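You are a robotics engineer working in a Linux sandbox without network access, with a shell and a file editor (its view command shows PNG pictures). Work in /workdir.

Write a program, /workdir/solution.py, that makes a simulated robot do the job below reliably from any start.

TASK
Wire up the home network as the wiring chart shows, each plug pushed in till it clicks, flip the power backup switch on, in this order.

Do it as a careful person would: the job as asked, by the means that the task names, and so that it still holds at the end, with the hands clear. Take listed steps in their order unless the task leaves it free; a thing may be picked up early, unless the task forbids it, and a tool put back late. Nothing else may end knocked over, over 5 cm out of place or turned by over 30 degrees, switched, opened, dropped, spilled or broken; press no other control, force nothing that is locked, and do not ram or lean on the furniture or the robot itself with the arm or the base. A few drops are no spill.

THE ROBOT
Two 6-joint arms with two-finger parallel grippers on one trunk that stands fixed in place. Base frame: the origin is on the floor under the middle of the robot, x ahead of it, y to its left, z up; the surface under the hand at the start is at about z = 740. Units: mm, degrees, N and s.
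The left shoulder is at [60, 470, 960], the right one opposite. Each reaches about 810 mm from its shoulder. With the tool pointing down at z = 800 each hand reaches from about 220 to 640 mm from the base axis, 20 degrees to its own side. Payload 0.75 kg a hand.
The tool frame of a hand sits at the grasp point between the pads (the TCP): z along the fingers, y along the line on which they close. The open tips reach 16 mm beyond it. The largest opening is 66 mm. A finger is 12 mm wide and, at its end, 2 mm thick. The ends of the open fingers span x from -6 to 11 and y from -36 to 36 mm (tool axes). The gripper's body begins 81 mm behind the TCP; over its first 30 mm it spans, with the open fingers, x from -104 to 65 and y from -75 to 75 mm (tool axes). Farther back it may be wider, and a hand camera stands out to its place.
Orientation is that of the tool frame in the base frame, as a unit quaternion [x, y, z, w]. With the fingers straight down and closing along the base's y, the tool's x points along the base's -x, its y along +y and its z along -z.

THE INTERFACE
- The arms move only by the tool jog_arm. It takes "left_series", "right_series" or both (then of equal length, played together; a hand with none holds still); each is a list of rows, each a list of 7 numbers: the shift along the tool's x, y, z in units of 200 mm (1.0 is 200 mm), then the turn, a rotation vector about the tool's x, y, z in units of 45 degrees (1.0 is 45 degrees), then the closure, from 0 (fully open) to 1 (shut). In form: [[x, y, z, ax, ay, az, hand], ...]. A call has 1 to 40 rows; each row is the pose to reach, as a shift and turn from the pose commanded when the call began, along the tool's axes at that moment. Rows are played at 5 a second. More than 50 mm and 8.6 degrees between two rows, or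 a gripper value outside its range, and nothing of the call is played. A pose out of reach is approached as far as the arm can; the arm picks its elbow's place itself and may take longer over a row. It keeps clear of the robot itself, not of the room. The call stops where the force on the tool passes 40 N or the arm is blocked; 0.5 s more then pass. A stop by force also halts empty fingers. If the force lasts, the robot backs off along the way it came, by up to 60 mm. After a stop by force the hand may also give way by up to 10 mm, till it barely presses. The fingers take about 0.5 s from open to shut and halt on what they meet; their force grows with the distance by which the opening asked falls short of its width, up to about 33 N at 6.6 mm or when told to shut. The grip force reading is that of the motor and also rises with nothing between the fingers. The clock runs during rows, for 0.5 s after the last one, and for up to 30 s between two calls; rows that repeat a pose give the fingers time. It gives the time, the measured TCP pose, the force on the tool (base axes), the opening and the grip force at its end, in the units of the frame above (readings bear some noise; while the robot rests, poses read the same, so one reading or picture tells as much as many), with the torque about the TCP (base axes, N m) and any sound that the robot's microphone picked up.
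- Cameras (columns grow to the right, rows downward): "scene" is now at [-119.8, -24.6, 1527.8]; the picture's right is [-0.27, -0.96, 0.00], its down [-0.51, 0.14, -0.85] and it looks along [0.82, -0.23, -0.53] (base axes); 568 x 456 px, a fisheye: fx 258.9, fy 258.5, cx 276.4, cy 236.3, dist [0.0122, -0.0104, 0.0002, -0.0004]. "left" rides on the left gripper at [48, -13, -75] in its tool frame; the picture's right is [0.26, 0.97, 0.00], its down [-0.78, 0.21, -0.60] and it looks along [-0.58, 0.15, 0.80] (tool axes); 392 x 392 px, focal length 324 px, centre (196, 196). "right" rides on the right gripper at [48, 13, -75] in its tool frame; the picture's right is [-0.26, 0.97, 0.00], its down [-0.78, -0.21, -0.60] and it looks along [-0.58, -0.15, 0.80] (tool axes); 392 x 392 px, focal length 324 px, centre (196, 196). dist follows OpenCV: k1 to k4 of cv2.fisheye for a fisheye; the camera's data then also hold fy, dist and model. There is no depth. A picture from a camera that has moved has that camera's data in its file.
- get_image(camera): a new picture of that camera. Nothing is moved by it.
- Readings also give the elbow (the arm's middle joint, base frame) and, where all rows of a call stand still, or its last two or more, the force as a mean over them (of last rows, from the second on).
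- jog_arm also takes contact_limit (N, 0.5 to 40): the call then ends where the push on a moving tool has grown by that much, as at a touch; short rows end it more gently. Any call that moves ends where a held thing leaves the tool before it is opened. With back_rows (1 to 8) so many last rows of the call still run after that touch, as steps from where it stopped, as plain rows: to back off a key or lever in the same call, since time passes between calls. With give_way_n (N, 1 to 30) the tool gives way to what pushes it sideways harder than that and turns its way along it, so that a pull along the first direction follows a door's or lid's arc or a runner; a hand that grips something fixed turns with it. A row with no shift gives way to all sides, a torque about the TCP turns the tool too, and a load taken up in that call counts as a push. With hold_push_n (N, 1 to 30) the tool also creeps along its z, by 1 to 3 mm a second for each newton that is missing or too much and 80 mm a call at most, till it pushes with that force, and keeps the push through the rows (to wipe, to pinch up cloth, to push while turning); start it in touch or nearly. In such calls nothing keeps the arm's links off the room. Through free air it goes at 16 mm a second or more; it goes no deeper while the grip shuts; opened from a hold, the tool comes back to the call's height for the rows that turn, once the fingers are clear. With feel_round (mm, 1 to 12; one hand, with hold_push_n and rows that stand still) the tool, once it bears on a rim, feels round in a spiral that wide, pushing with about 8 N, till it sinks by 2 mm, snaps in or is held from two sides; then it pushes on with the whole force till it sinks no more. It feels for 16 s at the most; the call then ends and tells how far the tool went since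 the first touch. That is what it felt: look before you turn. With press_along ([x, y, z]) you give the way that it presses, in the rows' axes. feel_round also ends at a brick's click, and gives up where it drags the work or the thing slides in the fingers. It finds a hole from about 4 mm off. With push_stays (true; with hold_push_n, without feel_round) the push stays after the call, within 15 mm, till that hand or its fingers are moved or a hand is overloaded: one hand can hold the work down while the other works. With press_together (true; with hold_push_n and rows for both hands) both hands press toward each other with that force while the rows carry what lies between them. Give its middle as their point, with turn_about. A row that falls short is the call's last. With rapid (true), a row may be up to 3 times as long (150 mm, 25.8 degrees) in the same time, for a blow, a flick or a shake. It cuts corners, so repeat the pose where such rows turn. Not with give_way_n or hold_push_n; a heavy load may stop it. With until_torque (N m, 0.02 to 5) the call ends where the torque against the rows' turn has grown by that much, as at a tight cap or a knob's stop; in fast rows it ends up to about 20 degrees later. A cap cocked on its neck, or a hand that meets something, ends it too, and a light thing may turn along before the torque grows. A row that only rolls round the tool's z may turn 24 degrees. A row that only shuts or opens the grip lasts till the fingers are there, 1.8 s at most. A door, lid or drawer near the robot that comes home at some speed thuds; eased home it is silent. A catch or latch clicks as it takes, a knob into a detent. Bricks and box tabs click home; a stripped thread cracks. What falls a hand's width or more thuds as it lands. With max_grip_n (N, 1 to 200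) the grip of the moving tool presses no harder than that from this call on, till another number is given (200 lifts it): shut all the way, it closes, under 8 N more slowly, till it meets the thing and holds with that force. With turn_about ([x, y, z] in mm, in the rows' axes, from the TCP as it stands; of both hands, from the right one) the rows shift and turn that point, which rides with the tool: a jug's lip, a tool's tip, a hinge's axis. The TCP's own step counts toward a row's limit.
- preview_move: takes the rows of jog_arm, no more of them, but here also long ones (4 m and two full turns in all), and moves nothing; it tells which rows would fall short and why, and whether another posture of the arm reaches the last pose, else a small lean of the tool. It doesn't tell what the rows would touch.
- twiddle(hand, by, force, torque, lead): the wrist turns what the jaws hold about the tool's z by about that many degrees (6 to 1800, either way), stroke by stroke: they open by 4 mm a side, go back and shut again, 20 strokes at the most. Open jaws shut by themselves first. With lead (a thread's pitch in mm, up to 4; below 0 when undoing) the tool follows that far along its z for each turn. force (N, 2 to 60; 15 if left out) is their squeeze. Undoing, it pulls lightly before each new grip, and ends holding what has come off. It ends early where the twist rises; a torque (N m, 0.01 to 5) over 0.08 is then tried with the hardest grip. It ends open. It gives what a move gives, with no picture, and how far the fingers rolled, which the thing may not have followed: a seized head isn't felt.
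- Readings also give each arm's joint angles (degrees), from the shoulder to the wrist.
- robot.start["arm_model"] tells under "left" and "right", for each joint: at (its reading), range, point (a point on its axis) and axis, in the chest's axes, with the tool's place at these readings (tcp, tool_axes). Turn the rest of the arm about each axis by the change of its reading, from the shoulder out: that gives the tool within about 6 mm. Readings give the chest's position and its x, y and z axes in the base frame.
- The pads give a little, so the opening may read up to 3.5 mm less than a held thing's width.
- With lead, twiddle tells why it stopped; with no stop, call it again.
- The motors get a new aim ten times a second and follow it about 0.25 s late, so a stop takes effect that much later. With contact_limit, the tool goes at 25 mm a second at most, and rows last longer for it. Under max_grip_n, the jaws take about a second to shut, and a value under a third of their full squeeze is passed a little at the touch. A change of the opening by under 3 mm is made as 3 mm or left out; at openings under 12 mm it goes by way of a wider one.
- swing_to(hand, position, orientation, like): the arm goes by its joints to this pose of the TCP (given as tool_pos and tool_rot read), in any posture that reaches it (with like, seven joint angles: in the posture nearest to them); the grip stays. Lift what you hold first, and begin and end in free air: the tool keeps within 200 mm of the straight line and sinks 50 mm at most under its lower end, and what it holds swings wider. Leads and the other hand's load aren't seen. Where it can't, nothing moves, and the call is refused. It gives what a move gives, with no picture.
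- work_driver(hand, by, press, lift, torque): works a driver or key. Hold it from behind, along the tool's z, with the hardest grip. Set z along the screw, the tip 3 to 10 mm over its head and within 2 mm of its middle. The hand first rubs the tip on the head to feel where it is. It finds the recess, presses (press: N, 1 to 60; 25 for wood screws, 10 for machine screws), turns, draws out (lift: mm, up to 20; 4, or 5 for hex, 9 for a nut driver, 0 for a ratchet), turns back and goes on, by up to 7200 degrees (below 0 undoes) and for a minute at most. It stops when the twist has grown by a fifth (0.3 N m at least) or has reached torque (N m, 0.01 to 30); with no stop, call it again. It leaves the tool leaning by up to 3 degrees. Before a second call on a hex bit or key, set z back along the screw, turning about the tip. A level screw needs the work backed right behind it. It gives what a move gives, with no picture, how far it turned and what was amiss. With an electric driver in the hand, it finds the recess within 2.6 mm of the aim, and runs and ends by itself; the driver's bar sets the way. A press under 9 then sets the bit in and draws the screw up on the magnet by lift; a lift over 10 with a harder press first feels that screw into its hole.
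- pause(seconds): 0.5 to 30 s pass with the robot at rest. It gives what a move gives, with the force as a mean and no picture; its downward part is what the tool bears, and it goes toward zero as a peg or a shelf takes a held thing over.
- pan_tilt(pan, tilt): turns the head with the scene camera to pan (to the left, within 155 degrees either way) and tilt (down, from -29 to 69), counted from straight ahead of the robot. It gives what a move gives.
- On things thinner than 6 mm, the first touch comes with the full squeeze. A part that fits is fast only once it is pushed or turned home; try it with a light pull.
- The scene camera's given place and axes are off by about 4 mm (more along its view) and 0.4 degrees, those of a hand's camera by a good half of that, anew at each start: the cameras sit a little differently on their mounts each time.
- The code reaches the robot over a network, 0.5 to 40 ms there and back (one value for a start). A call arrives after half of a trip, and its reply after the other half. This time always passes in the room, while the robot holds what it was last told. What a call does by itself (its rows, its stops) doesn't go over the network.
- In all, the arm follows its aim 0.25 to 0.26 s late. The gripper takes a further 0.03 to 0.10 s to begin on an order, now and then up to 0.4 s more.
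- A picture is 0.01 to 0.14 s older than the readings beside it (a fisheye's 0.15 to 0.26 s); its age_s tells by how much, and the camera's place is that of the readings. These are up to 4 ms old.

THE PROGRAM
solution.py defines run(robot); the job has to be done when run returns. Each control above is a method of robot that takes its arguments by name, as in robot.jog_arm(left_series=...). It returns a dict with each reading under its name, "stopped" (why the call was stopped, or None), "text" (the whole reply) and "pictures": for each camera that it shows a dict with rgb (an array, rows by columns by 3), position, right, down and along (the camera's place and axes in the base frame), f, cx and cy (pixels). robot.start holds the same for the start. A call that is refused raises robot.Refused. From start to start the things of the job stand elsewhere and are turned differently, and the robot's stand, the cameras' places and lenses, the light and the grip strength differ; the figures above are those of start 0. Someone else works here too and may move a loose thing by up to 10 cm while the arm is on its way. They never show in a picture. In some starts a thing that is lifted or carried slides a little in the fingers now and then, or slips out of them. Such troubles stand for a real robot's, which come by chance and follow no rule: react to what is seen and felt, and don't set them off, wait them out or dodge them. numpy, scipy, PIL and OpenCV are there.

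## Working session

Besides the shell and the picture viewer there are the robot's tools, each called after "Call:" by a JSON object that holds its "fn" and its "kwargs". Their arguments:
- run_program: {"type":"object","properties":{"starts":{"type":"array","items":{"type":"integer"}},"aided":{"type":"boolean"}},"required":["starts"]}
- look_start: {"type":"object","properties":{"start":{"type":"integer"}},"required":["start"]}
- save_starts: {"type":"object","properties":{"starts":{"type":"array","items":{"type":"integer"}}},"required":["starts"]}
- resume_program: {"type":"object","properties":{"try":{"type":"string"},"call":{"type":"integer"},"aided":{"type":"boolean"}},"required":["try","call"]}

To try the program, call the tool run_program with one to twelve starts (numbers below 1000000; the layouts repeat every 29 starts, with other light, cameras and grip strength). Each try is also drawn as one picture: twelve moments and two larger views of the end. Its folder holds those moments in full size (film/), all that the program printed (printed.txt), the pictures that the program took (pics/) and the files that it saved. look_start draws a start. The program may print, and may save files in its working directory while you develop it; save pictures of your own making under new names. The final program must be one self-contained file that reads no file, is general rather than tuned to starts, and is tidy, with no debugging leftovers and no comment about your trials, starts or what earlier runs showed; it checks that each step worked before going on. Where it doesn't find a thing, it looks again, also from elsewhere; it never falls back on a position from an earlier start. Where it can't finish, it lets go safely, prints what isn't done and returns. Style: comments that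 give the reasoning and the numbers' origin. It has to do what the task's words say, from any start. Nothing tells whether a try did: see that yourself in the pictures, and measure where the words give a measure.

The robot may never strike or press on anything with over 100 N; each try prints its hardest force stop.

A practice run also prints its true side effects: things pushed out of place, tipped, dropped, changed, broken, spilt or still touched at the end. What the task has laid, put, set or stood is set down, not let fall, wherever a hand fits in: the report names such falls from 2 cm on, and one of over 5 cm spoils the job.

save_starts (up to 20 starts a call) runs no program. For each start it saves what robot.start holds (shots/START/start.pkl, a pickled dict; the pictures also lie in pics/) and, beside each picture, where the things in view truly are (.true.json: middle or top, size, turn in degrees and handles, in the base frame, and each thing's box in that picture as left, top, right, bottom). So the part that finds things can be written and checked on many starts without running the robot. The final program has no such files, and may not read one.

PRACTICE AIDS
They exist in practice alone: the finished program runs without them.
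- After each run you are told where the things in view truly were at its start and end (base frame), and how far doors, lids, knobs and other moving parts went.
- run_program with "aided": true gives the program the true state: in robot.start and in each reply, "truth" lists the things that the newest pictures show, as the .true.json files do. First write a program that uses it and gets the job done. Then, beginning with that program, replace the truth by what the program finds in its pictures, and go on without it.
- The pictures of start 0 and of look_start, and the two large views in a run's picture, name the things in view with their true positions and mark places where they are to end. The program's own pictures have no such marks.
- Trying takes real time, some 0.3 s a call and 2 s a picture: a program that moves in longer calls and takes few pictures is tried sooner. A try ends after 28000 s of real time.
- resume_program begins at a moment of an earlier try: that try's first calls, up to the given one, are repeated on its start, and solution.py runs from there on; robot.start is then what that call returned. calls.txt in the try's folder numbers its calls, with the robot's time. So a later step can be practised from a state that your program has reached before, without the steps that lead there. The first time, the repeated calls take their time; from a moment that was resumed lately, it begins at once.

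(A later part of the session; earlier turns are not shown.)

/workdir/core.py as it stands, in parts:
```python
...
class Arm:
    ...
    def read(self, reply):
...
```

```bash
cd /workdir && python - <<'E'
import glob,collections,re
T=collections.defaultdict(list)
for d in sorted(glob.glob('runs/0[34]*_start*')):
    n=int(d[5:8]);S=int(d.split('start')[1])
    if n<34 or n==39: continue
    try: c=len(open(d+'/calls.txt').read().splitlines());p=open(d+'/printed.txt').read().strip().splitlines()
    except: continue
    if c>900: T[S%29].append(f"{n}:{c}/{len(p)-1}")
for k in sorted(T): print(k,' '.join(T[k]))
E
python tr.py 045_start2336 -a | cut -c1-170 | sed -n 4,22p
```

```text
0 34:913/0 36:1034/0 38:1110/0 45:1097/0
1 34:931/0 35:1073/1 36:1038/0 38:1441/4 40:1129/0 41:1139/0 45:1102/0
2 35:1131/0 36:1090/0 37:1530/30 38:1084/0 38:1087/0 40:1050/0 44:1109/0 45:1050/0
3 35:1385/2 36:1276/2 37:1109/0 40:1261/2 45:1200/0
4 36:1124/0 38:1068/0 45:1137/1
5 36:1043/1 38:1035/0 40:1055/0 44:1091/0 45:1069/0
6 36:1017/0 38:1196/1 45:1076/1
7 34:1191/1 36:1121/0 38:1067/0 40:1059/0 45:1098/0
8 35:1101/0 37:1060/0 45:1028/2
9 35:1115/0 37:1329/1 40:1164/0
10 34:928/1 36:1146/0 37:1185/1 40:1189/1
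11 35:1102/0 37:2604/1 38:1180/1 38:1546/4 40:1577/6 41:1215/0 44:1256/1 45:1707/5
12 34:1052/0 35:1306/2 36:1070/0 37:1186/0 38:1176/0 40:1091/0
13 36:1119/0 38:1084/0 41:1189/1
14 35:1057/0 37:1029/0 40:1079/0 44:1104/0
15 36:1083/0
16 35:1094/0 37:1176/0 40:1103/0 45:1447/6
17 35:1036/0 37:1046/0
18 35:1017/1 37:1058/0
19 34:1021/0 35:1087/0 37:1115/0 40:1185/1 44:1420/3
20 41:1060/0 43:1138/0
21 41:1136/1 42:1496/6 43:1289/2 43:1178/0 43:1559/3 44:1106/0 44:1159/0
22 41:1077/0 43:1093/0
23 41:1057/0 43:1173/0
24 41:1036/0 43:1137/0
25 41:1038/0 43:1116/0
26 41:1143/0 43:1087/0
27 41:1355/3 42:1138/0 42:1239/0 42:1369/1 42:1219/0 42:1107/0 42:1336/1 44:1183/0 45:1208/1
28 41:1122/1 42:1077/0 43:1092/0
   [135] yellow [-59 215] yaw 6 x0.0 left p23 304 room [14 14] cov 0 end 2 [7 1 0] H
   [188] orange [-49 -51] yaw -2 x0.6 left p22 256 room [14 14] cov 0 end 1 [-2 0 1] lay LIFT (-243, 41, 70, 0) (-130, 295, 60, 0) [-200 66] H
   [252] orange [-205 163] yaw -69 x0.0 left p22 185 room [0 14] cov 0 end 2 [-68 3 4] H
   [304] black [-146 323] yaw 89 x0.5 left p22 135 room [14 11] cov 0 end 1 [89 -3 2] lay LIFT (-220, -130, 0, -40) (-130, 174, 60, 0) [-200 -55] H
   [361] black [-264 -82] yaw -131 x0.0 left p22 66 room [0 0] cov 0 end 2 [-131 3 0] !fingers closed to 14.1 mm on
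   [387] black [-265 -81] yaw -132 x0.0 left p22 66 room [0 0] cov 0 end 2 [-132 2 3] !fingers closed to 14.1 mm on
   [438] DRAG tugs black from call 417 [(-263, -79, -131)] [[-236, -50], [-188, -8]] -> [(-287, -4, -170)]
   [441] black [-286 -6] yaw -168 x0.0 left p22 None room [14 2] cov 0 end 2 [-170 -1 53] !plug lies so that the hand c
   [487] DRAG green from call 460 left off [(-318, -3, -130), (-328, 1, -130), (-321, -179, -71)] -> [(-146, -99, 34), (-202, -41, 34)]
   [493] black [-249 -88] yaw -121 x0.0 left p22 None room [14 0] cov 0 end 2 [-121 2 -4] !fingers closed to 14.6 mm on
   [556] DRAG green from call 521 right off [(-316, -196, 127), (-325, -207, 123), (-321, -117, 91)] -> [(-161, -20, 14), (-132, -95, 19)]
   [584] DRAG tugs black from call 563 [(-265, -58, -143)] [[-137, 0], [-71, 34]] -> [(-203, 74, 140)]
   [588] black [-205 74] yaw 141 x0.0 left p22 66 room [14 14] cov 0 end 2 [141 1 3] H
   [641] blue [-191 -207] yaw 30 x4.2 right p26 None room [14 14] cov 0 end 1 [30 1 -2] lay [-170 -152] 0
   [673] blue [-163 -150] yaw 15 x0.6 right p26 None room [14 14] cov 0 end 1 [15 2 -2] lay [-200 -80] 42
   [709] blue [-132 -236] yaw 4 x0.2 right p34 -131 room [14 14] cov 0 end 1 [4 3 -2] m H
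   [787] blue [-190 -44] yaw 65 x0.0 left p26 -22 room [4 14] cov 0 end 2 [65 1 2] H
   [846] purple [-180 -292] yaw -78 x12.0 right p22 -300 room [14 14] cov 0 end 1 [-78 2 -3] m H
   [918] DRAG tugs purple from call 919 [(-15, -215, -48)] None -> [(-15, -215, -48)]
```

```bash
cd /workdir && ls && cat build.sh ed.py && wc -l src/* && grep -n "def " src/p5_job.py
```

```text
E.pkl
ba.py
ba2.pkl
ba2.py
ba3.py
base.py
boot.pkl
boot.py
build.sh
col.pkl
core.py
data.py
dev.py
dir0.pkl
dir1.pkl
e0.py
e1.py
e2.py
e3.py
e4.py
e5.py
e6.py
e7.py
e8.py
e_a.py
e_b.py
e_c.py
e_d.py
ed.py
exp.py
final_041.py
fing.pkl
fing.py
fing2.py
fix1.py
fix2.py
fix3.py
fix4.py
fix5.py
fix6.py
fix7.py
fix8.py
heldcases.pkl
heldres.pkl
j1.py
j2.py
j3.py
j4.py
j5.py
kfit.py
kfit2.py
kin.py
l1.txt
l2.txt
lag.pkl
lag.py
loc.py
loc1.py
model.pkl
mos.py
o0.txt
pics
plot.py
poses.pkl
rp.py
runs
seat.pkl
seat2.pkl
seat3.pkl
sfm.py
sfm0.pkl
sfm1.pkl
shots
solution.py
src
src_019
src_020
src_022
src_026
src_027
src_028
src_033
src_034
src_036
src_038
src_040
src_042
src_044
start0
t1.py
t10.py
t11.py
t12.py
t13.py
t14.py
t15.py
t16.py
t17.py
t18.py
t19.py
t2.py
t20.py
t21.py
t22.py
t23.py
t24.py
t25.py
t26.py
t27.py
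t28.py
t29.py
t3.py
t30.py
t31.py
t32.py
t33.py
t34.py
t35.py
t36.py
t37.py
t38.py
t39.py
t4.py
t40.py
t41.py
t42.py
t43.py
t44.py
t45.py
t46.py
t47.py
t48.py
t49.py
t5.py
t50.py
t51.py
t52.py
t53.py
t54.py
t55.py
t56.py
t57.py
t58.py
t59.py
t6.py
t60.py
t61.py
t62.py
t63.py
t64.py
t65.py
t66.py
t7.py
t8.py
t9.py
tidy1.py
tidy2.py
tools.py
tr.py
v
vec.py
#!/bin/bash
cd /workdir; cat src/p*.py > core.py
if [ -n "$1" ]; then cat core.py dev.py $1 > solution.py; else cp core.py solution.py; fi
def sub(f,a,b):
    s=open(f).read();assert s.count(a)==1,(f,a,s.count(a));open(f,'w').write(s.replace(a,b))
def between(f,a,b,new):
    s=open(f).read();i=s.index(a);j=s.index(b,i);open(f,'w').write(s[:i]+new+s[j:])
P0,P1,P2,P3,P4,P5=['src/'+n+'.py' for n in 'p0_head p1_row p2_arm p3_plugs p4_plan p5_job'.split()]
   179 src/p0_head.py
   290 src/p1_row.py
   355 src/p2_arm.py
   298 src/p3_plugs.py
   197 src/p4_plan.py
  1058 src/p5_job.py
  2377 total
15:    def __init__(self, robot):
30:    def prepare(self):
49:    def calibrate(self, arm):
68:    def park(self, arm):
71:    def use(self, arm):
79:    def observe(self, sockets_too=False):
91:    def face(self, point, distance, yaws=(0,), arms=None, steepest=-20):
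108:    def look(self, point, *how):
122:    def open_sockets(self, colour):
125:    def anchors(self, colour):
130:    def sighted(self, colour):
133:    def forget(self, colour):
137:    def missing(self, colour):
140:    def search(self, colour, places):
146:    def sweep(self, colour, yaw):
162:    def survey(self):
168:    def course(self, colour):
175:    def clutter(self, colour):
184:    def open_end(self, colour):
191:    def pinch_pose(self, arm, yaw, pitch, place, leans):
197:    def ways_to_pinch(self, place, direction, arms):
206:    def pinches(self, colour, merit):
224:    def useful_drags(self, colour, bend, avoid):
236:        def trouble(drag):
250:        def effort(drag):
261:    def plan_drag(self, colour, avoid, arms):
280:    def draw_out(self, colour, avoid):
298:    def drag(self, colour, arm, tools, height):
321:    def make_room(self, colour, tries, mishaps):
342:    def finished(self):
346:    def loops_beside(self, socket):
351:    def caught(self, plug, socket):
364:    def trapped(self, plug):
371:    def tugs(self, plug, socket):
397:    def swings(self, colour):
406:    def plan_pull(self, pulls):
415:    def pull(self, colour, pulls):
427:    def tug(self, plug, socket):
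431:    def swing(self, colour):
437:    def carrying(self, place, yaw):
448:    def lift_out(self):
466:    def inserters(self, colour, socket):
476:    def socket_for(self, plug):
501:    def liftable(self, colour):
505:    def plan_grasp(self, plug, socket, arms=None):
529:    def choose(self, colour, close):
542:    def take(self, plug, socket, grasp):
572:    def hover(self, arm, tool, height):
578:    def come_down(self, grasp, height):
598:    def seize(self, colour, plug, socket):
610:    def holding(self):
613:    def check_grip(self):
627:    def free_spot(self):
661:    def lay_down(self, spot):
670:    def let_go(self):
686:    def push(self, offset):
736:    def back_off(self):
742:    def plug_in(self):
748:        def catches(landed):            # a socket's funnel takes a tip that is 1.5 mm off
769:    def bring_in(self):
776:    def handle(self, plug, socket, grasp):
800:    def put_down(self):
816:    def look_closely(self, plug, arm):
827:    def grip_seated(self, socket, gap):
837:    def strain(self, forces):
853:    def start_over(self, colour):
867:    def wire(self, colour):
905:    def popped(self):
908:    def inspect(self):
935:    def press_home(self, socket, gap):
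949:    def wire_all(self):
980:    def switch_is_on(self):
996:    def ways_to_switch(self):
1006:    def press_rocker(self, tool):
1021:    def flip_switch(self):
1034:    def withdraw(self):
1041:def run(robot):
```

```bash
cd /workdir && sed -n 536,1058p src/p5_job.py
```

```text
            cost += (grasp.cost if grasp else 50) - .6 * (plug.view is close)
            choices.append((cost, plug, socket, grasp))
        return min(choices, key=lambda choice: choice[0])[1:]

    # ---- taking and laying down

    def take(self, plug, socket, grasp):
        """Grips a plug that has just been looked at, and lifts it.  Returns the grasp used."""
        arm, colour = grasp.arm, plug.colour
        # The view from above gave the plug's place.  One from the side tells its tilt, which has
        # to be right within 3 degrees or the nose jams, and one from behind its roll.
        views = [plug.view]
        yaws = sorted(heading(plug.pose) + np.array([-65, 65]),
                      key=lambda yaw: abs(wrapped(yaw - arm.bearing(grasp.tool))))
        if self.face(plug.pose[:3, 3], 200, yaws, [arm], 0):
            views.append(self.observe())
        self.hover(arm, grasp.tool, 28)
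        views.append(self.observe())
        lying, agreement = max((fit_lying(colour, views, plug.pose, 8, roll) for roll in (-15, 15)),
                               key=lambda fit: fit[1])
        if agreement < .7:
            raise Setback('the plug is no longer where it was')
        grasp = self.plan_grasp(plug._replace(pose=lying), socket, [arm])
        if grasp is None:
            raise Setback('the plug lies so that the hand can\'t take it')
        self.come_down(grasp, shape_of(colour).height)
        self.seize(colour, lying, socket)
        # The nose is first drawn out from under whatever it might hook on its way up.
        drawn = pose(turn(z=heading(lying)) @ (-25, 0, 6)) @ arm.tool
        if arm.reaches(drawn, 600) and (
                plug.covered[ALONG > 0].any() or lying[0, 3] > -70
                or on_plan(widened(self.finished(), 15), apply(lying, (22, 0, 0))[:2])[0]):
            arm.move(drawn, step=8)
        arm.move(pose((0, 0, 45)) @ arm.tool, step=12)
        return grasp

    def hover(self, arm, tool, height):
        """Brings a hand over a pose, shut, so that no raised cable gets between the fingers."""
        self.use(arm)
        arm.grip(2)
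        arm.travel(pose((0, 0, height)) @ tool, 90)

    def come_down(self, grasp, height):
        """Opens the fingers just over the top of a thing, and lowers them beside it."""
        arm, up = grasp.arm, np.cross(grasp.tool[:3, 1], np.cross((0, 0, 1), grasp.tool[:3, 1]))
        arm.move(pose(up * (height + 5)) @ grasp.tool)
        if arm.support < 8:             # in free air, the joints' friction reads as up to 4.5 N
            arm.nudge(difference(pose(up * (height + 2.5)) @ grasp.tool, arm.tool))
        if arm.support > 8:
            raise Setback('something stiff is in the fingers\' way')
        arm.grip(grasp.opening)
        arm.nudge(difference(pose(up * (height - 1)) @ grasp.tool, arm.tool))
        free = arm.support
        for above in np.linspace(height - 1, 0, 4)[1:]:
            if arm.support < free + 8:
                off = difference(pose(up * above) @ grasp.tool, arm.tool)
                arm.nudge(off * [.5, .5, 1, .5, .5, .5])
        for _ in range(3):              # fingers that bear on the table can't shut
            if arm.support > free + 8:
                arm.nudge(np.r_[up, 0, 0, 0])
        arm.lag = np.clip(arm.lag, -SLACK, SLACK)

    def seize(self, colour, plug, socket):
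        arm = self.active
        arm.grip(0)
        # The pads give by about 1 mm.  A wider grip has caught a cable as well.
        if not -2.5 < arm.opening - shape_of(colour).width < 1:
            raise Setback(f'the fingers closed to {arm.opening:.1f} mm on the plug')
        # The fingers have centred the plug and turned it into their plane.
        seen = inverse(arm.tool) @ plug
        tilt = np.degrees(np.arctan2(-seen[2, 0], seen[0, 0]))
        gripped = pose(seen[:3, 3] * [1, 0, 1], turn(y=tilt))
        self.held = Held(colour, gripped, gripped, socket, plug)

    def holding(self):
        return self.held and self.active.opening > shape_of(self.held.colour).width - 3.5

    def check_grip(self):
        """Measures the held plug anew, and makes sure that it still sits as it was gripped."""
        arm, colour, gripped = self.active, self.held.colour, self.held.gripped
        if not self.holding():
            raise Setback('the plug slipped out of the fingers')
        view = self.observe()
        plug, agreement = fit_held(colour, view, arm.tool @ gripped)
        if agreement < .75:
            plug, agreement = fit_held(colour, view, arm.tool @ gripped, 5)
        self.held = self.held._replace(pose=inverse(arm.tool) @ plug)
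        slip = difference(self.held.pose, gripped)
        if agreement < .6 or np.linalg.norm(slip[:3]) > 4 or np.linalg.norm(slip[3:]) > 8:
            raise Setback('the plug has shifted in the fingers')

    def free_spot(self):
        """A clear place where the held plug can be laid, and taken again for its socket.

        A cable that is bent or pushed together throws its plug about, so the plug is swung round
        the lead's middle, about 170 mm behind where it lay.  The end of a loose lead stays put if
        it is turned by up to 40 degrees from there; that of a half-wired one springs back.
        """
        arm, (colour, held, _, socket, plug) = self.active, self.held
        grip, bend = inverse(held), apply(plug, (-170, 0, 0))
        clutter, anchors = self.clutter(colour), self.anchors(colour)
        mess = cv2.blur(clutter, (39, 61)) + 2 * cv2.blur(clutter, (23, 41))
        for place in self.spots[colour]:        # a plug that is taken again did not lie well there
            mess += .3 * circle(place, 25)
        ways = self.inserters(colour, socket)
        ways = [way for way in ways if anchors or way[0] < ways[0][0] + .3]
        spots = []
        for x, y in product(range(-280, -75, 10), range(-400, 400, 8)):
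            natural = direction_of((x - bend[0], y - bend[1]))
            cost = (20 * mess[x - PLAN[0, 0, 0], y - PLAN[0, 0, 1]] + abs(x + 130) / 300
                    + (abs(y - plug[1, 3]) + abs(y - SOCKET_Y[socket])) / 300
                    + abs(np.hypot(x - bend[0], y - bend[1]) - 170) / (60 if anchors else 200)
                    + sum(2 * ramp(np.hypot(x, y - end[1]), 190, 130) for end in anchors))
            spots += [(cost + abs(off) / 200, (x, y), natural + off)
                      for off in ((0,) if anchors else (-40, -20, 0, 20, 40))]
        for _, place, yaw in sorted(spots):
            spot = pose((*place, shape_of(colour).height / 2), turn(z=yaw))
            if (arm.stretch(spot @ grip) < WRIST_REACH
                    and any(other.stretch(spot @ hold(colour, pitch)) < WRIST_REACH - 20
                            for _, other, pitch in ways)
                    and arm.reaches(spot @ grip)):
                self.spots[colour].append(place)
                return spot
        return pose((-230, self.middle + 30 * arm.side, shape_of(colour).height / 2))

    def lay_down(self, spot):
        arm = self.active
        tool = spot @ inverse(self.held.pose)
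        tool = pose((0, 0, max(0, .8 - lowest_tip(tool, 0)))) @ tool
        arm.travel(pose((0, 0, 20)) @ tool, 80)
        arm.move(pose((0, 0, 5)) @ tool, step=6)
        arm.move(tool, step=3)
        self.let_go()

    def let_go(self):
        """Opens the fingers and rises; if a cable holds them back, it tries to slip it off."""
        arm, self.held = self.active, None
        for opening, aside in ((arm.opening + 12, 0), (45, 0), (14, 20), (14, -40)):
            arm.grip(opening)
            try:
                if aside:
                    arm.move(pose((0, aside, 0)) @ arm.tool, step=8)
                arm.move(pose((-8, 0, 50)) @ arm.tool, step=12)
                return
            except Setback:
                continue
        raise Setback(f'the {arm.hand} hand is caught')

    # ---- plugging in

    def push(self, offset):
        """One push at the socket, the tip set off by (y, z).  Returns how it ended, and where."""
        arm, (colour, held, _, socket, _) = self.active, self.held
        nose = shape_of(colour).nose
        tip = held @ pose((BODY / 2 + nose, 0, 0))
        mouth = np.array([0, SOCKET_Y[socket], SOCKET_Z])
        goal = pose(mouth + (0, *offset))
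        # Once all joints have taken up their slack in a run-up, small steps stay within 0.5 mm.
        arm.move(pose((-24, 0, 0)) @ goal @ inverse(tip))
        slack = []
        for _ in range(20):
            off = difference(arm.tool @ tip, goal)
            if off[0] > (-2.2 if np.hypot(*off[1:3]) < .9 else -1):
                break
            ahead = 3.5 if off[0] < -8 else 1.5 if off[0] < -2.2 else .6
            if not arm.nudge(np.r_[ahead, -.4 * off[1:]]):
                return 'blocked', None
            slack.append(arm.lag)
        if np.hypot(*off[1:3]) > 1.3 or len(slack) < 3:
            return 'blocked', None
        slack, force, landed = np.mean(slack[-3:], 0), 0.0, None
        clicks = arm.heard.count('snap')
        # A nose that has gone in askew jams, and is freed by rocking the plug about its tip.
        tilt, tilts = 0, [2, 4, 6, 3, 0, -2, -4, -6, -3, 0]
        for _ in range(50):
            before = (arm.tool @ tip)[:3, 3]
            # Outside, the tip is steered to the goal; inside, the socket guides it.
            aside = (goal[:3, 3] - before) * [0, .5, .5] * (before[0] < 1.2)
            target = pose(before + aside + (1.2, 0, 0), turn(y=tilt)) @ inverse(tip)
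            going = arm.press(target, slack, (force, 0, 0), before)
            now = (arm.tool @ tip)[:3, 3] - mouth
            if landed is None and now[0] > -.3:
                landed = now[1:]
            if arm.heard.count('snap') > clicks:
                if going:               # a last push, to be sure that it is all the way in
                    arm.press(pose((.6, 0, 0)) @ arm.tool, slack, (min(force, 12), 0, 0), before)
                break
            # On a device's front the tip gives by under 1 mm; with 11 N it is 4 mm into a socket.
            if not going or not tilts or (now[0] < 2.4 and force > 11):
                break
            if force > 19 and now[0] - before[0] < .5:
                tilt = tilts.pop(0)
            # The arm's spring is about 2.6 N per mm: what the step fell short is asked as force.
            # Sockets take up to 19 N, and with the joints' friction 40 N stop the arm.
            force = np.clip(force + 2.6 * (1.2 - (now[0] - before[0])), 0, 21)
        arm.aim(arm.angles)
        clicked = arm.heard.count('snap') > clicks and now[0] > nose - 7
        ending = 'home' if clicked else 'missed' if now[0] < 2.4 else 'stuck'
        return ending, now[1:] if landed is None else landed

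    def back_off(self):
        arm = self.active
        arm.move(pose((-8, 0, 0)) @ arm.tool, step=2)
        away = -BODY / 2 - shape_of(self.held.colour).nose - 42 - (arm.tool @ self.held.pose)[0, 3]
        arm.move(pose((away, 0, 0)) @ arm.tool, step=6)

    def plug_in(self):
        """Pushes the held plug home.  After a miss the likeliest place left is tried next."""
        arm, colour, socket = self.active, self.held.colour, self.held.socket
        places = lattice(np.arange(-5, 5.1, .25), np.arange(-6, 6.1, .25), [0])[:, :2]
        belief = (1 + (places ** 2 / [1.0, 1.7]).sum(1) / 3) ** -2.5

        def catches(landed):            # a socket's funnel takes a tip that is 1.5 mm off
            return ramp(np.abs(places - landed).max(1), 2.0, 1.0)

        offset, endings = np.zeros(2), Counter()
        while endings.total() < 9 and endings['stuck'] < 2 and endings['missed'] < 5:
            self.check_grip()
            tool = home(socket) @ inverse(self.held.pose)
            if not arm.reaches(tool, 600) or collides(tool, arm.opening, obstacles([]), -1):
                raise Setback('the plug has tipped in the fingers')
            ending, landed = self.push(offset)
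            if ending == 'home':
                self.seated[socket] = colour
                self.let_go()
                return
            endings[ending] += 1
            if ending != 'blocked':
                belief = belief * (1 - (.9 if ending == 'missed' else .3) * catches(landed))
                offset = max(places[::7], key=lambda place: belief @ catches(place))
            self.back_off()
        raise Setback('the plug would not go in')

    def bring_in(self):
        """Carries the held plug to its socket and plugs it in."""
        colour, held, _, socket, _ = self.held
        before = pose((-shape_of(colour).nose - 42, 0, 0)) @ home(socket)
        self.active.travel(before @ inverse(held), 90)
        self.plug_in()

    def handle(self, plug, socket, grasp):
        """Takes a plug and plugs it in or lays it down, then looks where its lead has got to.

        Tells whether all went as planned.
        """
        colour, went_well = plug.colour, True
        places = [other.pose[:2, 3] for other in self.sighted(colour) if other is not plug]
        try:
            grasp = self.take(plug, socket, grasp)
            if self.liftable(colour):
                places.insert(0, self.lift_out())
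            if grasp.socket:
                self.bring_in()
        except Setback as setback:
            print(f'{colour} plug: {setback}')
            went_well = False
        self.forget(colour)
        if socket not in self.seated:
            places[:0] = self.put_down() + [plug.pose[:2, 3]]
        # An end that is dragged follows the other one.
        between = (plug.pose[1, 3] + SOCKET_Y[socket]) / 2
        self.search(colour, places + [(-130, between), (-220, plug.pose[1, 3])])
        return went_well

    def put_down(self):
        """Empties the working hand and lifts it.  Returns the place of a plug that it let go."""
        arm = self.active
        if self.holding():
            spot = self.free_spot()
            try:
                self.lay_down(spot)
                return [spot[:2, 3]]
            except Setback as setback:  # then it goes down right where it is
                print(f'Setback: {setback}')
                arm.move(pose((0, 0, min(0, 3 - lowest_tip(arm.tool, 0)))) @ arm.tool, step=6)
        places = [arm.tool[:2, 3]] if self.held else []
        if self.held or arm.tool[2, 3] < 60:
            self.let_go()
        return places

    def look_closely(self, plug, arm):
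        """Things move, so a plug is taken only after a close look.  Returns that View."""
        view = self.look(plug.pose[:3, 3], 190, [heading(plug.pose)], [arm])
        self.loose = [other for other in self.loose if other is not plug]
        found = any(same_plug(new, plug) for new in self.loose)
        body = apply(plug.pose, lattice(np.arange(-12, 13, 2), np.arange(-4, 5, 2), [0]))
        if view and not found and view.at(view.lead[plug.colour], body[None]).mean() > .25:
            # It is still there, but something hangs over it.
            self.loose.append(plug._replace(view=view, covered=np.ones(len(ALONG), bool)))
        return view

    def grip_seated(self, socket, gap):
        """Takes hold of a plug that is in its socket but for a gap."""
        colour = self.seated[socket]
        _, arm, pitch = self.inserters(colour, socket)[0]
        shape, plug = shape_of(colour), pose((-gap, 0, 0)) @ home(socket)
        grasp = Grasp(0, arm, plug @ hold(colour, pitch), shape.width + 10 + gap, socket)
        self.hover(arm, grasp.tool, 40)
        self.come_down(grasp, shape.height)
        self.seize(colour, plug, socket)

    def strain(self, forces):
        """Pushes the held plug along its socket with one force (N) after another, or pulls it.

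        Tells whether the hand went as far as the plug's nose is long.
        """
        arm, way, began = self.active, np.sign(forces[0]), self.active.tool[0, 3]
        ahead = arm.readings_for(pose((3 * way, 0, 0)) @ arm.tool, arm.angles)
        slack, place = SLACK * np.sign(ahead - arm.angles), self.held.origin[:3, 3]
        for force in forces:
            going = arm.press(pose((.6 * way, 0, 0)) @ arm.tool, slack, (force, 0, 0), place)
            free = abs(arm.tool[0, 3] - began) > shape_of(self.held.colour).nose
            if free or not going:
                break
        arm.aim(arm.angles)
        return free

    def start_over(self, colour):
        """Unplugs a half-wired lead whose other end can't be got at, and lays it out anew."""
        (socket,) = (end for end in CHART[colour][1:] if end in self.seated)
        self.grip_seated(socket, 0)
        if not self.strain((-6, -10, -14, -18) + (-21,) * 6):   # no harder than it was pushed in
            self.let_go()
            raise Setback(f'the {colour} plug is held fast in its socket')
        del self.seated[socket]
        self.forget(colour)
        self.back_off()
        place = self.lift_out()
        self.bring_in()
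        self.search(colour, [place])

    def wire(self, colour):
        """Works on one lead till both its ends are in or a plug is out.  False if it gives up."""
        sweeps, tugs, swings, mishaps, drags_tried, close = 0, 0, 0, 0, Counter(), None
        for _ in range(30):
            if not self.open_sockets(colour) or self.popped():
                return True
            plug, socket, grasp = self.choose(colour, close)
            if grasp and plug.view is not close:
                close = self.look_closely(plug, grasp.arm)
                continue
            ready = (self.liftable(colour) and grasp and grasp.cost < 5 and mishaps < 2
                     and not self.trapped(plug))
            if not ready and self.make_room(colour, drags_tried, mishaps):
                continue
            if plug is None and self.anchors(colour) and swings < sweeps:
                swings += 1
                if self.swing(colour):
                    continue
            stuck = grasp is None or mishaps > 1
            if plug and not ready and tugs < 3 and (
                    stuck or grasp.cost > 8 or self.caught(plug, socket)):
                tugs, mishaps = tugs + 1, 0
                if self.tug(plug, socket) or stuck and self.anchors(colour) and self.swing(colour):
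                    continue
            if grasp and mishaps < 4:
                mishaps += not self.handle(plug, socket, grasp)
            elif not grasp and sweeps < 3:
                self.sweep(colour, (0, -40, 40)[sweeps])
                sweeps += 1
            else:
                break
        if len(self.anchors(colour)) != 1:
            return False
        self.start_over(colour)
        return True

    # ---- checking

    def popped(self):
        return any('pop' in arm.heard for arm in self.arms)

    def inspect(self):
        """Looks at every plug in its socket; one that has come out has to be plugged in again.

        Returns how far (mm) each of the others seems to have been drawn out.
        """
        for arm in self.arms:
            arm.heard = ''
        view, gaps = None, {}
        for socket in sorted(self.seated, key=lambda socket: -self.active.side * SOCKET_Y[socket]):
            colour, fits = self.seated[socket], []
            for yaw in (None, 0, 35, -35):      # at first, the last picture may do
                place = home(socket)[:3, 3] - (0, 40 * self.active.side, 0)
                if yaw is not None and self.face(place, 190, [yaw]):
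                    view = self.observe(sockets_too=True)
                if view and view.shows(home(socket)):
                    fits.append(fit_seated(colour, view, home(socket)))
                # Plugs that are home agree by 0.8 (black ones) to 1, and seem up to 0.7 mm out.
                clear = [gap for gap, agreement in fits if agreement > .7]
                gap, agreement = max(fits, key=lambda fit: fit[1], default=(0, 0))
                if agreement > .85 and np.median(clear) < .75:
                    break
            if agreement < .5:
                del self.seated[socket]
            else:
                gaps[socket] = max(0, np.median(clear or gap))
        return gaps

    def press_home(self, socket, gap):
        """Grips a plug in its socket and presses it in; one that hangs loose is plugged in anew."""
        self.grip_seated(socket, gap)
        arm = self.active
        clicks = arm.heard.count('snap')
        self.strain((5, 10, 14, 16) + (19, 21, 21) * int(gap > 1.5))
        # A socket's catch holds over the last 4 mm; from farther out the plug has to click again.
        if gap > 3 and arm.heard.count('snap') == clicks:
            del self.seated[socket]
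            self.back_off()
            self.plug_in()
        else:
            self.let_go()

    def wire_all(self):
        """Wires lead after lead, and inspects the sockets after any pop and at the end.

        A jerk on a cable can draw its plug out by 3 mm without a sound, and pictures tell that only
        within 1.5 mm.  So when all are in, each plug is pressed home once more.
        """
        self.survey()
        tries, put_off, gaps = Counter(), Counter(), None
        for _ in range(100):
            todo = [colour for colour in CHART if self.open_sockets(colour) and tries[colour] < 6]
            due = [socket for socket, gap in (gaps or {}).items()
                   if (gap > 2 or not todo) and tries[socket] < 4]
            try:
                if self.popped() or (gaps is None and not todo):
                    gaps = self.inspect()
                elif due:
                    socket = min(due, key=lambda socket: -self.active.side * SOCKET_Y[socket])
                    tries[socket] += 1
                    self.press_home(socket, gaps.pop(socket))
                elif todo:              # a hard lead waits till the others are out of its way
                    colour, gaps = min(todo, key=lambda colour: put_off[colour]), None
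                    tries[colour] += 1
                    put_off[colour] += not self.wire(colour)
                else:
                    return
            except TROUBLES as setback:
                print(f'Setback: {setback}')
                self.put_down()

    # ---- the switch

    def switch_is_on(self):
        """Tells by the red mark, which rises by 3 mm; seen from a low angle that shifts it."""
        arm = self.active
        if not self.face(MARK_ON, 170, [0], [arm], 20):
            raise Setback('the switch can\'t be looked at')
        rgb = arm.picture()
        arm.orient(rgb, arm.unhidden())
        far_end = lattice(np.arange(58, 74, .25), np.arange(154, 166, .25), [75])
        pixels = project(arm.camera, far_end)
        colours = sample(rgb.astype(np.float32), pixels[None])[0] + 8
        red = np.log(colours[:, 0] / colours[:, 1])
        weight = np.clip(red - (np.median(red) + red.max()) / 2, 0, None) + 1e-9
        mark = weight @ pixels / weight.sum()
        off, on = np.linalg.norm(project(arm.camera, [MARK_OFF, MARK_ON]) - mark, axis=1)
        return on < off

    def ways_to_switch(self):
        """The arms and poses that put the shut fingertips on the rocker's near end, best first."""
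        # Pitched like this, the tips touch with one corner and the hand stays off the chart.
        for pitch, yaw, arm in product((25, 35, 45), (0, 20, 40), self.arms):
            tool = tool_pose((0, 0, 0), -yaw * arm.side, pitch)
            tool = pose(ROCKER - apply(tool, FINGER[2])) @ tool
            if (arm.reaches(pose((0, 0, 25)) @ tool, WRIST_REACH - 15)
                    and not collides(pose((0, 0, 6)) @ tool, 0, obstacles(self.seated))):
                yield arm, tool

    def press_rocker(self, tool):
        """Lowers the shut fingertips through this pose, mm by mm, till the switch clicks."""
        arm = self.active
        arm.travel(pose((0, 0, 25)) @ tool)
        arm.grip(0)
        arm.move(pose((0, 0, 9)) @ tool, step=6)
        arm.nudge(difference(pose((0, 0, 6)) @ tool, arm.tool))
        clicks = arm.heard.count('click')
        for _ in range(12):             # 6 mm of way, then at most 15 N on the arm's spring
            step = difference(tool, arm.tool) / 2
            step[2] = -1
            if not arm.nudge(step) or arm.heard.count('click') > clicks:
                break
        arm.move(pose((0, 0, 30)) @ arm.tool, step=8)

    def flip_switch(self):
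        """Presses the switch, in one way after another, till it is seen to be on."""
        for arm, tool in islice(cycle(self.ways_to_switch()), 4):
            try:
                self.use(arm)
                self.switch_is_on()     # its picture lets the arm learn this posture
                self.press_rocker(tool)
                self.switched = self.switch_is_on()
            except TROUBLES as setback:
                print(f'Switch: {setback}')
            if self.switched:
                return

    def withdraw(self):
        """Lays down whatever is held and takes the working hand away from the table."""
        if self.active:
            self.put_down()
            self.park(self.active)


def run(robot):
    job = Job(robot)
    try:
        job.prepare()
        job.wire_all()
        if len(job.seated) == 2 * len(CHART):   # the power comes on only when all is wired
            job.flip_switch()
    except TROUBLES as setback:
        print(f'Stopped: {setback}')
    try:
        job.withdraw()
    except TROUBLES as setback:
        print(f'The hand could not be withdrawn: {setback}')
    undone = [f'{colour} lead to {device} {label}' for colour in CHART
              for device, label in job.open_sockets(colour)]
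    if not job.switched:
        undone.append('power backup switch')
    print('Not done: ' + ', '.join(undone) if undone else 'All is wired, and the switch is on.')
```

```bash
cd /workdir && cat src/p0_head.py
```

```text
"""Wire up the home network as its chart shows, then switch the power backup on.

The arms' readings are off by several degrees, while a socket leaves about a millimetre of play.
So the row of devices serves as the measuring rod: every hand picture that shows it tells where
that camera truly is, and from many such pictures each arm learns its own joint offsets.  Plugs
are found by colour, measured again in the fingers, lined up with their sockets and pushed home.

Lengths are in mm, angles in degrees unless said otherwise, poses are 4 x 4 matrices.  All work is
done in the row frame: its origin is on the table under the middle of the router's front, x points
into the sockets, y to the left and z up.
"""
from collections import Counter, namedtuple
from copy import copy
from functools import cache
from itertools import cycle, islice, product, takewhile

import cv2
import numpy as np
from scipy.spatial.transform import Rotation

cv2.setNumThreads(1)

# ------------------------------------------------------------------------------------------------
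# The things of the job.  Their sizes were measured by triangulation in hand pictures; where the
# row stands and where the leads lie is found anew in the pictures.
# ------------------------------------------------------------------------------------------------
TABLE_Z = 740.0                 # the table top in the base frame, from the robot's description
BOARD = 18.0                    # thickness of the board that carries the devices
SOCKET_Z = 40.0                 # all sockets are at this height above the table

# Middle, size, grey of case and print, then the print: on top (word, mm behind the front, height,
# width) and on the front (word, y of the socket under it, its kind, height, width).
Device = namedtuple('Device', 'y width depth height grey ink top front')
DEVICES = {
    'modem': Device(280, 100, 90, 45, .80, .10, [('MODEM', 26.5, 13.9, 75.2)],
                    [('LAN', 24, 'net', 8.9, 24.6), ('9V', -24, 'dc', 8.7, 14.7)]),
    'power backup': Device(160, 110, 100, 52, .15, .80,
                           [('POWER', 33.4, 12.6, 65.9), ('BACKUP', 14.2, 12.6, 74.4)],
                           [('9V', 25, 'dc', 8.7, 14.7), ('12V', -25, 'dc', 8.9, 21.6)]),
    'router': Device(0, 180, 110, 45, .85, .10, [('ROUTER', 32.3, 22.8, 137.6)],
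                     [('12V', 66, 'dc', 8.9, 21.6), ('WAN', 22, 'net', 8.2, 28.6),
                      ('LAN 1', -22, 'net', 7.9, 33.7), ('LAN 2', -66, 'net', 7.9, 33.7)]),
    'mini computer': Device(-175, 140, 120, 52, .35, .85,
                            [('MINI', 39.2, 13.6, 37.8), ('COMPUTER', 18.2, 13.4, 108.6)],
                            [('LAN', 44, 'net', 8.9, 24.6), ('USB', 0, 'usb', 8.65, 24.8),
                             ('AUDIO', -44, 'jack', 7.6, 34.5)]),
    'desktop disk': Device(-300, 80, 120, 48, .28, .85,
                           [('DESKTOP', 35.5, 9.35, 61.5), ('DISK', 21.3, 9.3, 30.2)],
                           [('USB', 0, 'usb', 8.65, 24.8)]),
    'desk speaker': Device(-392.5, 75, 80, 100, .28, .85,
                           [('DESK', 25.6, 9.1, 32.5), ('SPEAKER', 12.5, 9.0, 57.4)],
                           [('IN', 0, 'jack', 9.2, 11.2)]),
}
HOLES = {'net': (12.9, 9.1), 'usb': (13.0, 5.5), 'dc': (6.5, 6.5), 'jack': (4.5, 4.5)}
SOCKET_Y = {(name, word): d.y + y for name, d in DEVICES.items() for word, y, *_ in d.front}

# The wiring chart, row by row: each lead's colour, its kind of plug and the sockets that it joins.
CHART = {
    'yellow': ('net', ('modem', 'LAN'), ('router', 'WAN')),
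    'orange': ('dc', ('modem', '9V'), ('power backup', '9V')),
    'black': ('dc', ('power backup', '12V'), ('router', '12V')),
    'blue': ('net', ('router', 'LAN 1'), ('mini computer', 'LAN')),
    'purple': ('usb', ('mini computer', 'USB'), ('desktop disk', 'USB')),
    'green': ('jack', ('mini computer', 'AUDIO'), ('desk speaker', 'IN')),
}


class Setback(Exception):
    """A step didn't work; the job goes on from a new look."""


# A picture that shows too little for a fit is a setback like any other.
TROUBLES = (Setback, ValueError, IndexError, cv2.error)


# ------------------------------------------------------------------------------------------------
# Poses and pictures
# ------------------------------------------------------------------------------------------------
FOCAL, PIXELS = 324.2, 392      # the hand cameras
CENTRE = (PIXELS - 1) / 2


def pose(place=(0, 0, 0), axes=np.eye(3)):
    T = np.eye(4)
    T[:3, :3], T[:3, 3] = axes, place
    return T


def turn(x=0.0, y=0.0, z=0.0):
    """The rotation with this rotation vector."""
    return cv2.Rodrigues(np.radians([x, y, z], dtype=float))[0]


def rotation_vector(axes):
    return Rotation.from_matrix(axes).as_rotvec(degrees=True)


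def inverse(T):
    return pose(-T[:3, :3].T @ T[:3, 3], T[:3, :3].T)


def apply(T, points):
    return np.asarray(points, float) @ T[:3, :3].T + T[:3, 3]


def difference(A, B):
    """The shift and the turn that take pose B to pose A, in the axes that both are given in."""
    return np.r_[A[:3, 3] - B[:3, 3], rotation_vector(A[:3, :3] @ B[:3, :3].T)]


def moved(T, step):
    """Pose T shifted by step[:3] and turned about its own origin by step[3:]."""
    return pose(T[:3, 3] + step[:3], turn(*step[3:]) @ T[:3, :3])


def tool_pose(place, yaw=0.0, pitch=0.0):
    """Fingers down and closing along y, then pitched to point forward, then turned about z."""
    return pose(place, turn(z=yaw) @ turn(y=-pitch) @ np.diag([-1.0, 1.0, -1.0]))


def direction_of(way):
    """The direction of a vector, seen from above."""
    return np.degrees(np.arctan2(way[1], way[0]))


def heading(T):
    """The direction in which a plug points."""
    return direction_of(T[:3, 0])


def toward(yaw):
    return np.stack([np.cos(np.radians(yaw)), np.sin(np.radians(yaw))], -1)


def wrapped(angle):
    return (angle + 180) % 360 - 180


def project(camera, points):
    """Pixels of points in a hand camera whose axes are right, down and along."""
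    q = (np.asarray(points, float) - camera[:3, 3]) @ camera[:3, :3]
    return FOCAL * q[..., :2] / np.maximum(q[..., 2:], 1.0) + CENTRE


def rays(camera, pixels):
    flat = (np.asarray(pixels, float) - CENTRE) / FOCAL
    return np.concatenate([flat, np.ones_like(flat[..., :1])], -1) @ camera[:3, :3].T


def sample(image, pixels, outside=0.0):
    """Values of an image at a 2-D array of fractional pixels."""
    return cv2.remap(image, np.asarray(pixels, np.float32), None, cv2.INTER_LINEAR,
                     borderMode=cv2.BORDER_CONSTANT, borderValue=(outside,) * 4)


def grey(rgb):
    return cv2.cvtColor(rgb, cv2.COLOR_RGB2GRAY).astype(np.float32) / 255


def fill(mask, pixels, value=1):
    cv2.fillPoly(mask, [np.round(np.clip(pixels, -4000, 4000) * 4).astype(np.int32)], value,
                 shift=2)


def robust_fit(residuals, start, prior, sigma, scales):
    """Gauss-Newton on residuals(x) with outliers damped and x held near the prior.

    There is one round for each of the scales: residuals well over it count as outliers.
    """
    x = np.array(start, float)
    stiffness = np.diag(1 / np.square(sigma))
    for scale in scales:
        error = residuals(x)
        slope = np.column_stack([(residuals(x + d) - error) / .01 for d in .01 * np.eye(len(x))])
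        weighted = slope.T / (scale ** 2 + error ** 2)
        x -= np.linalg.solve(weighted @ slope + stiffness,
                             weighted @ error + stiffness @ (x - prior))
    return x
```

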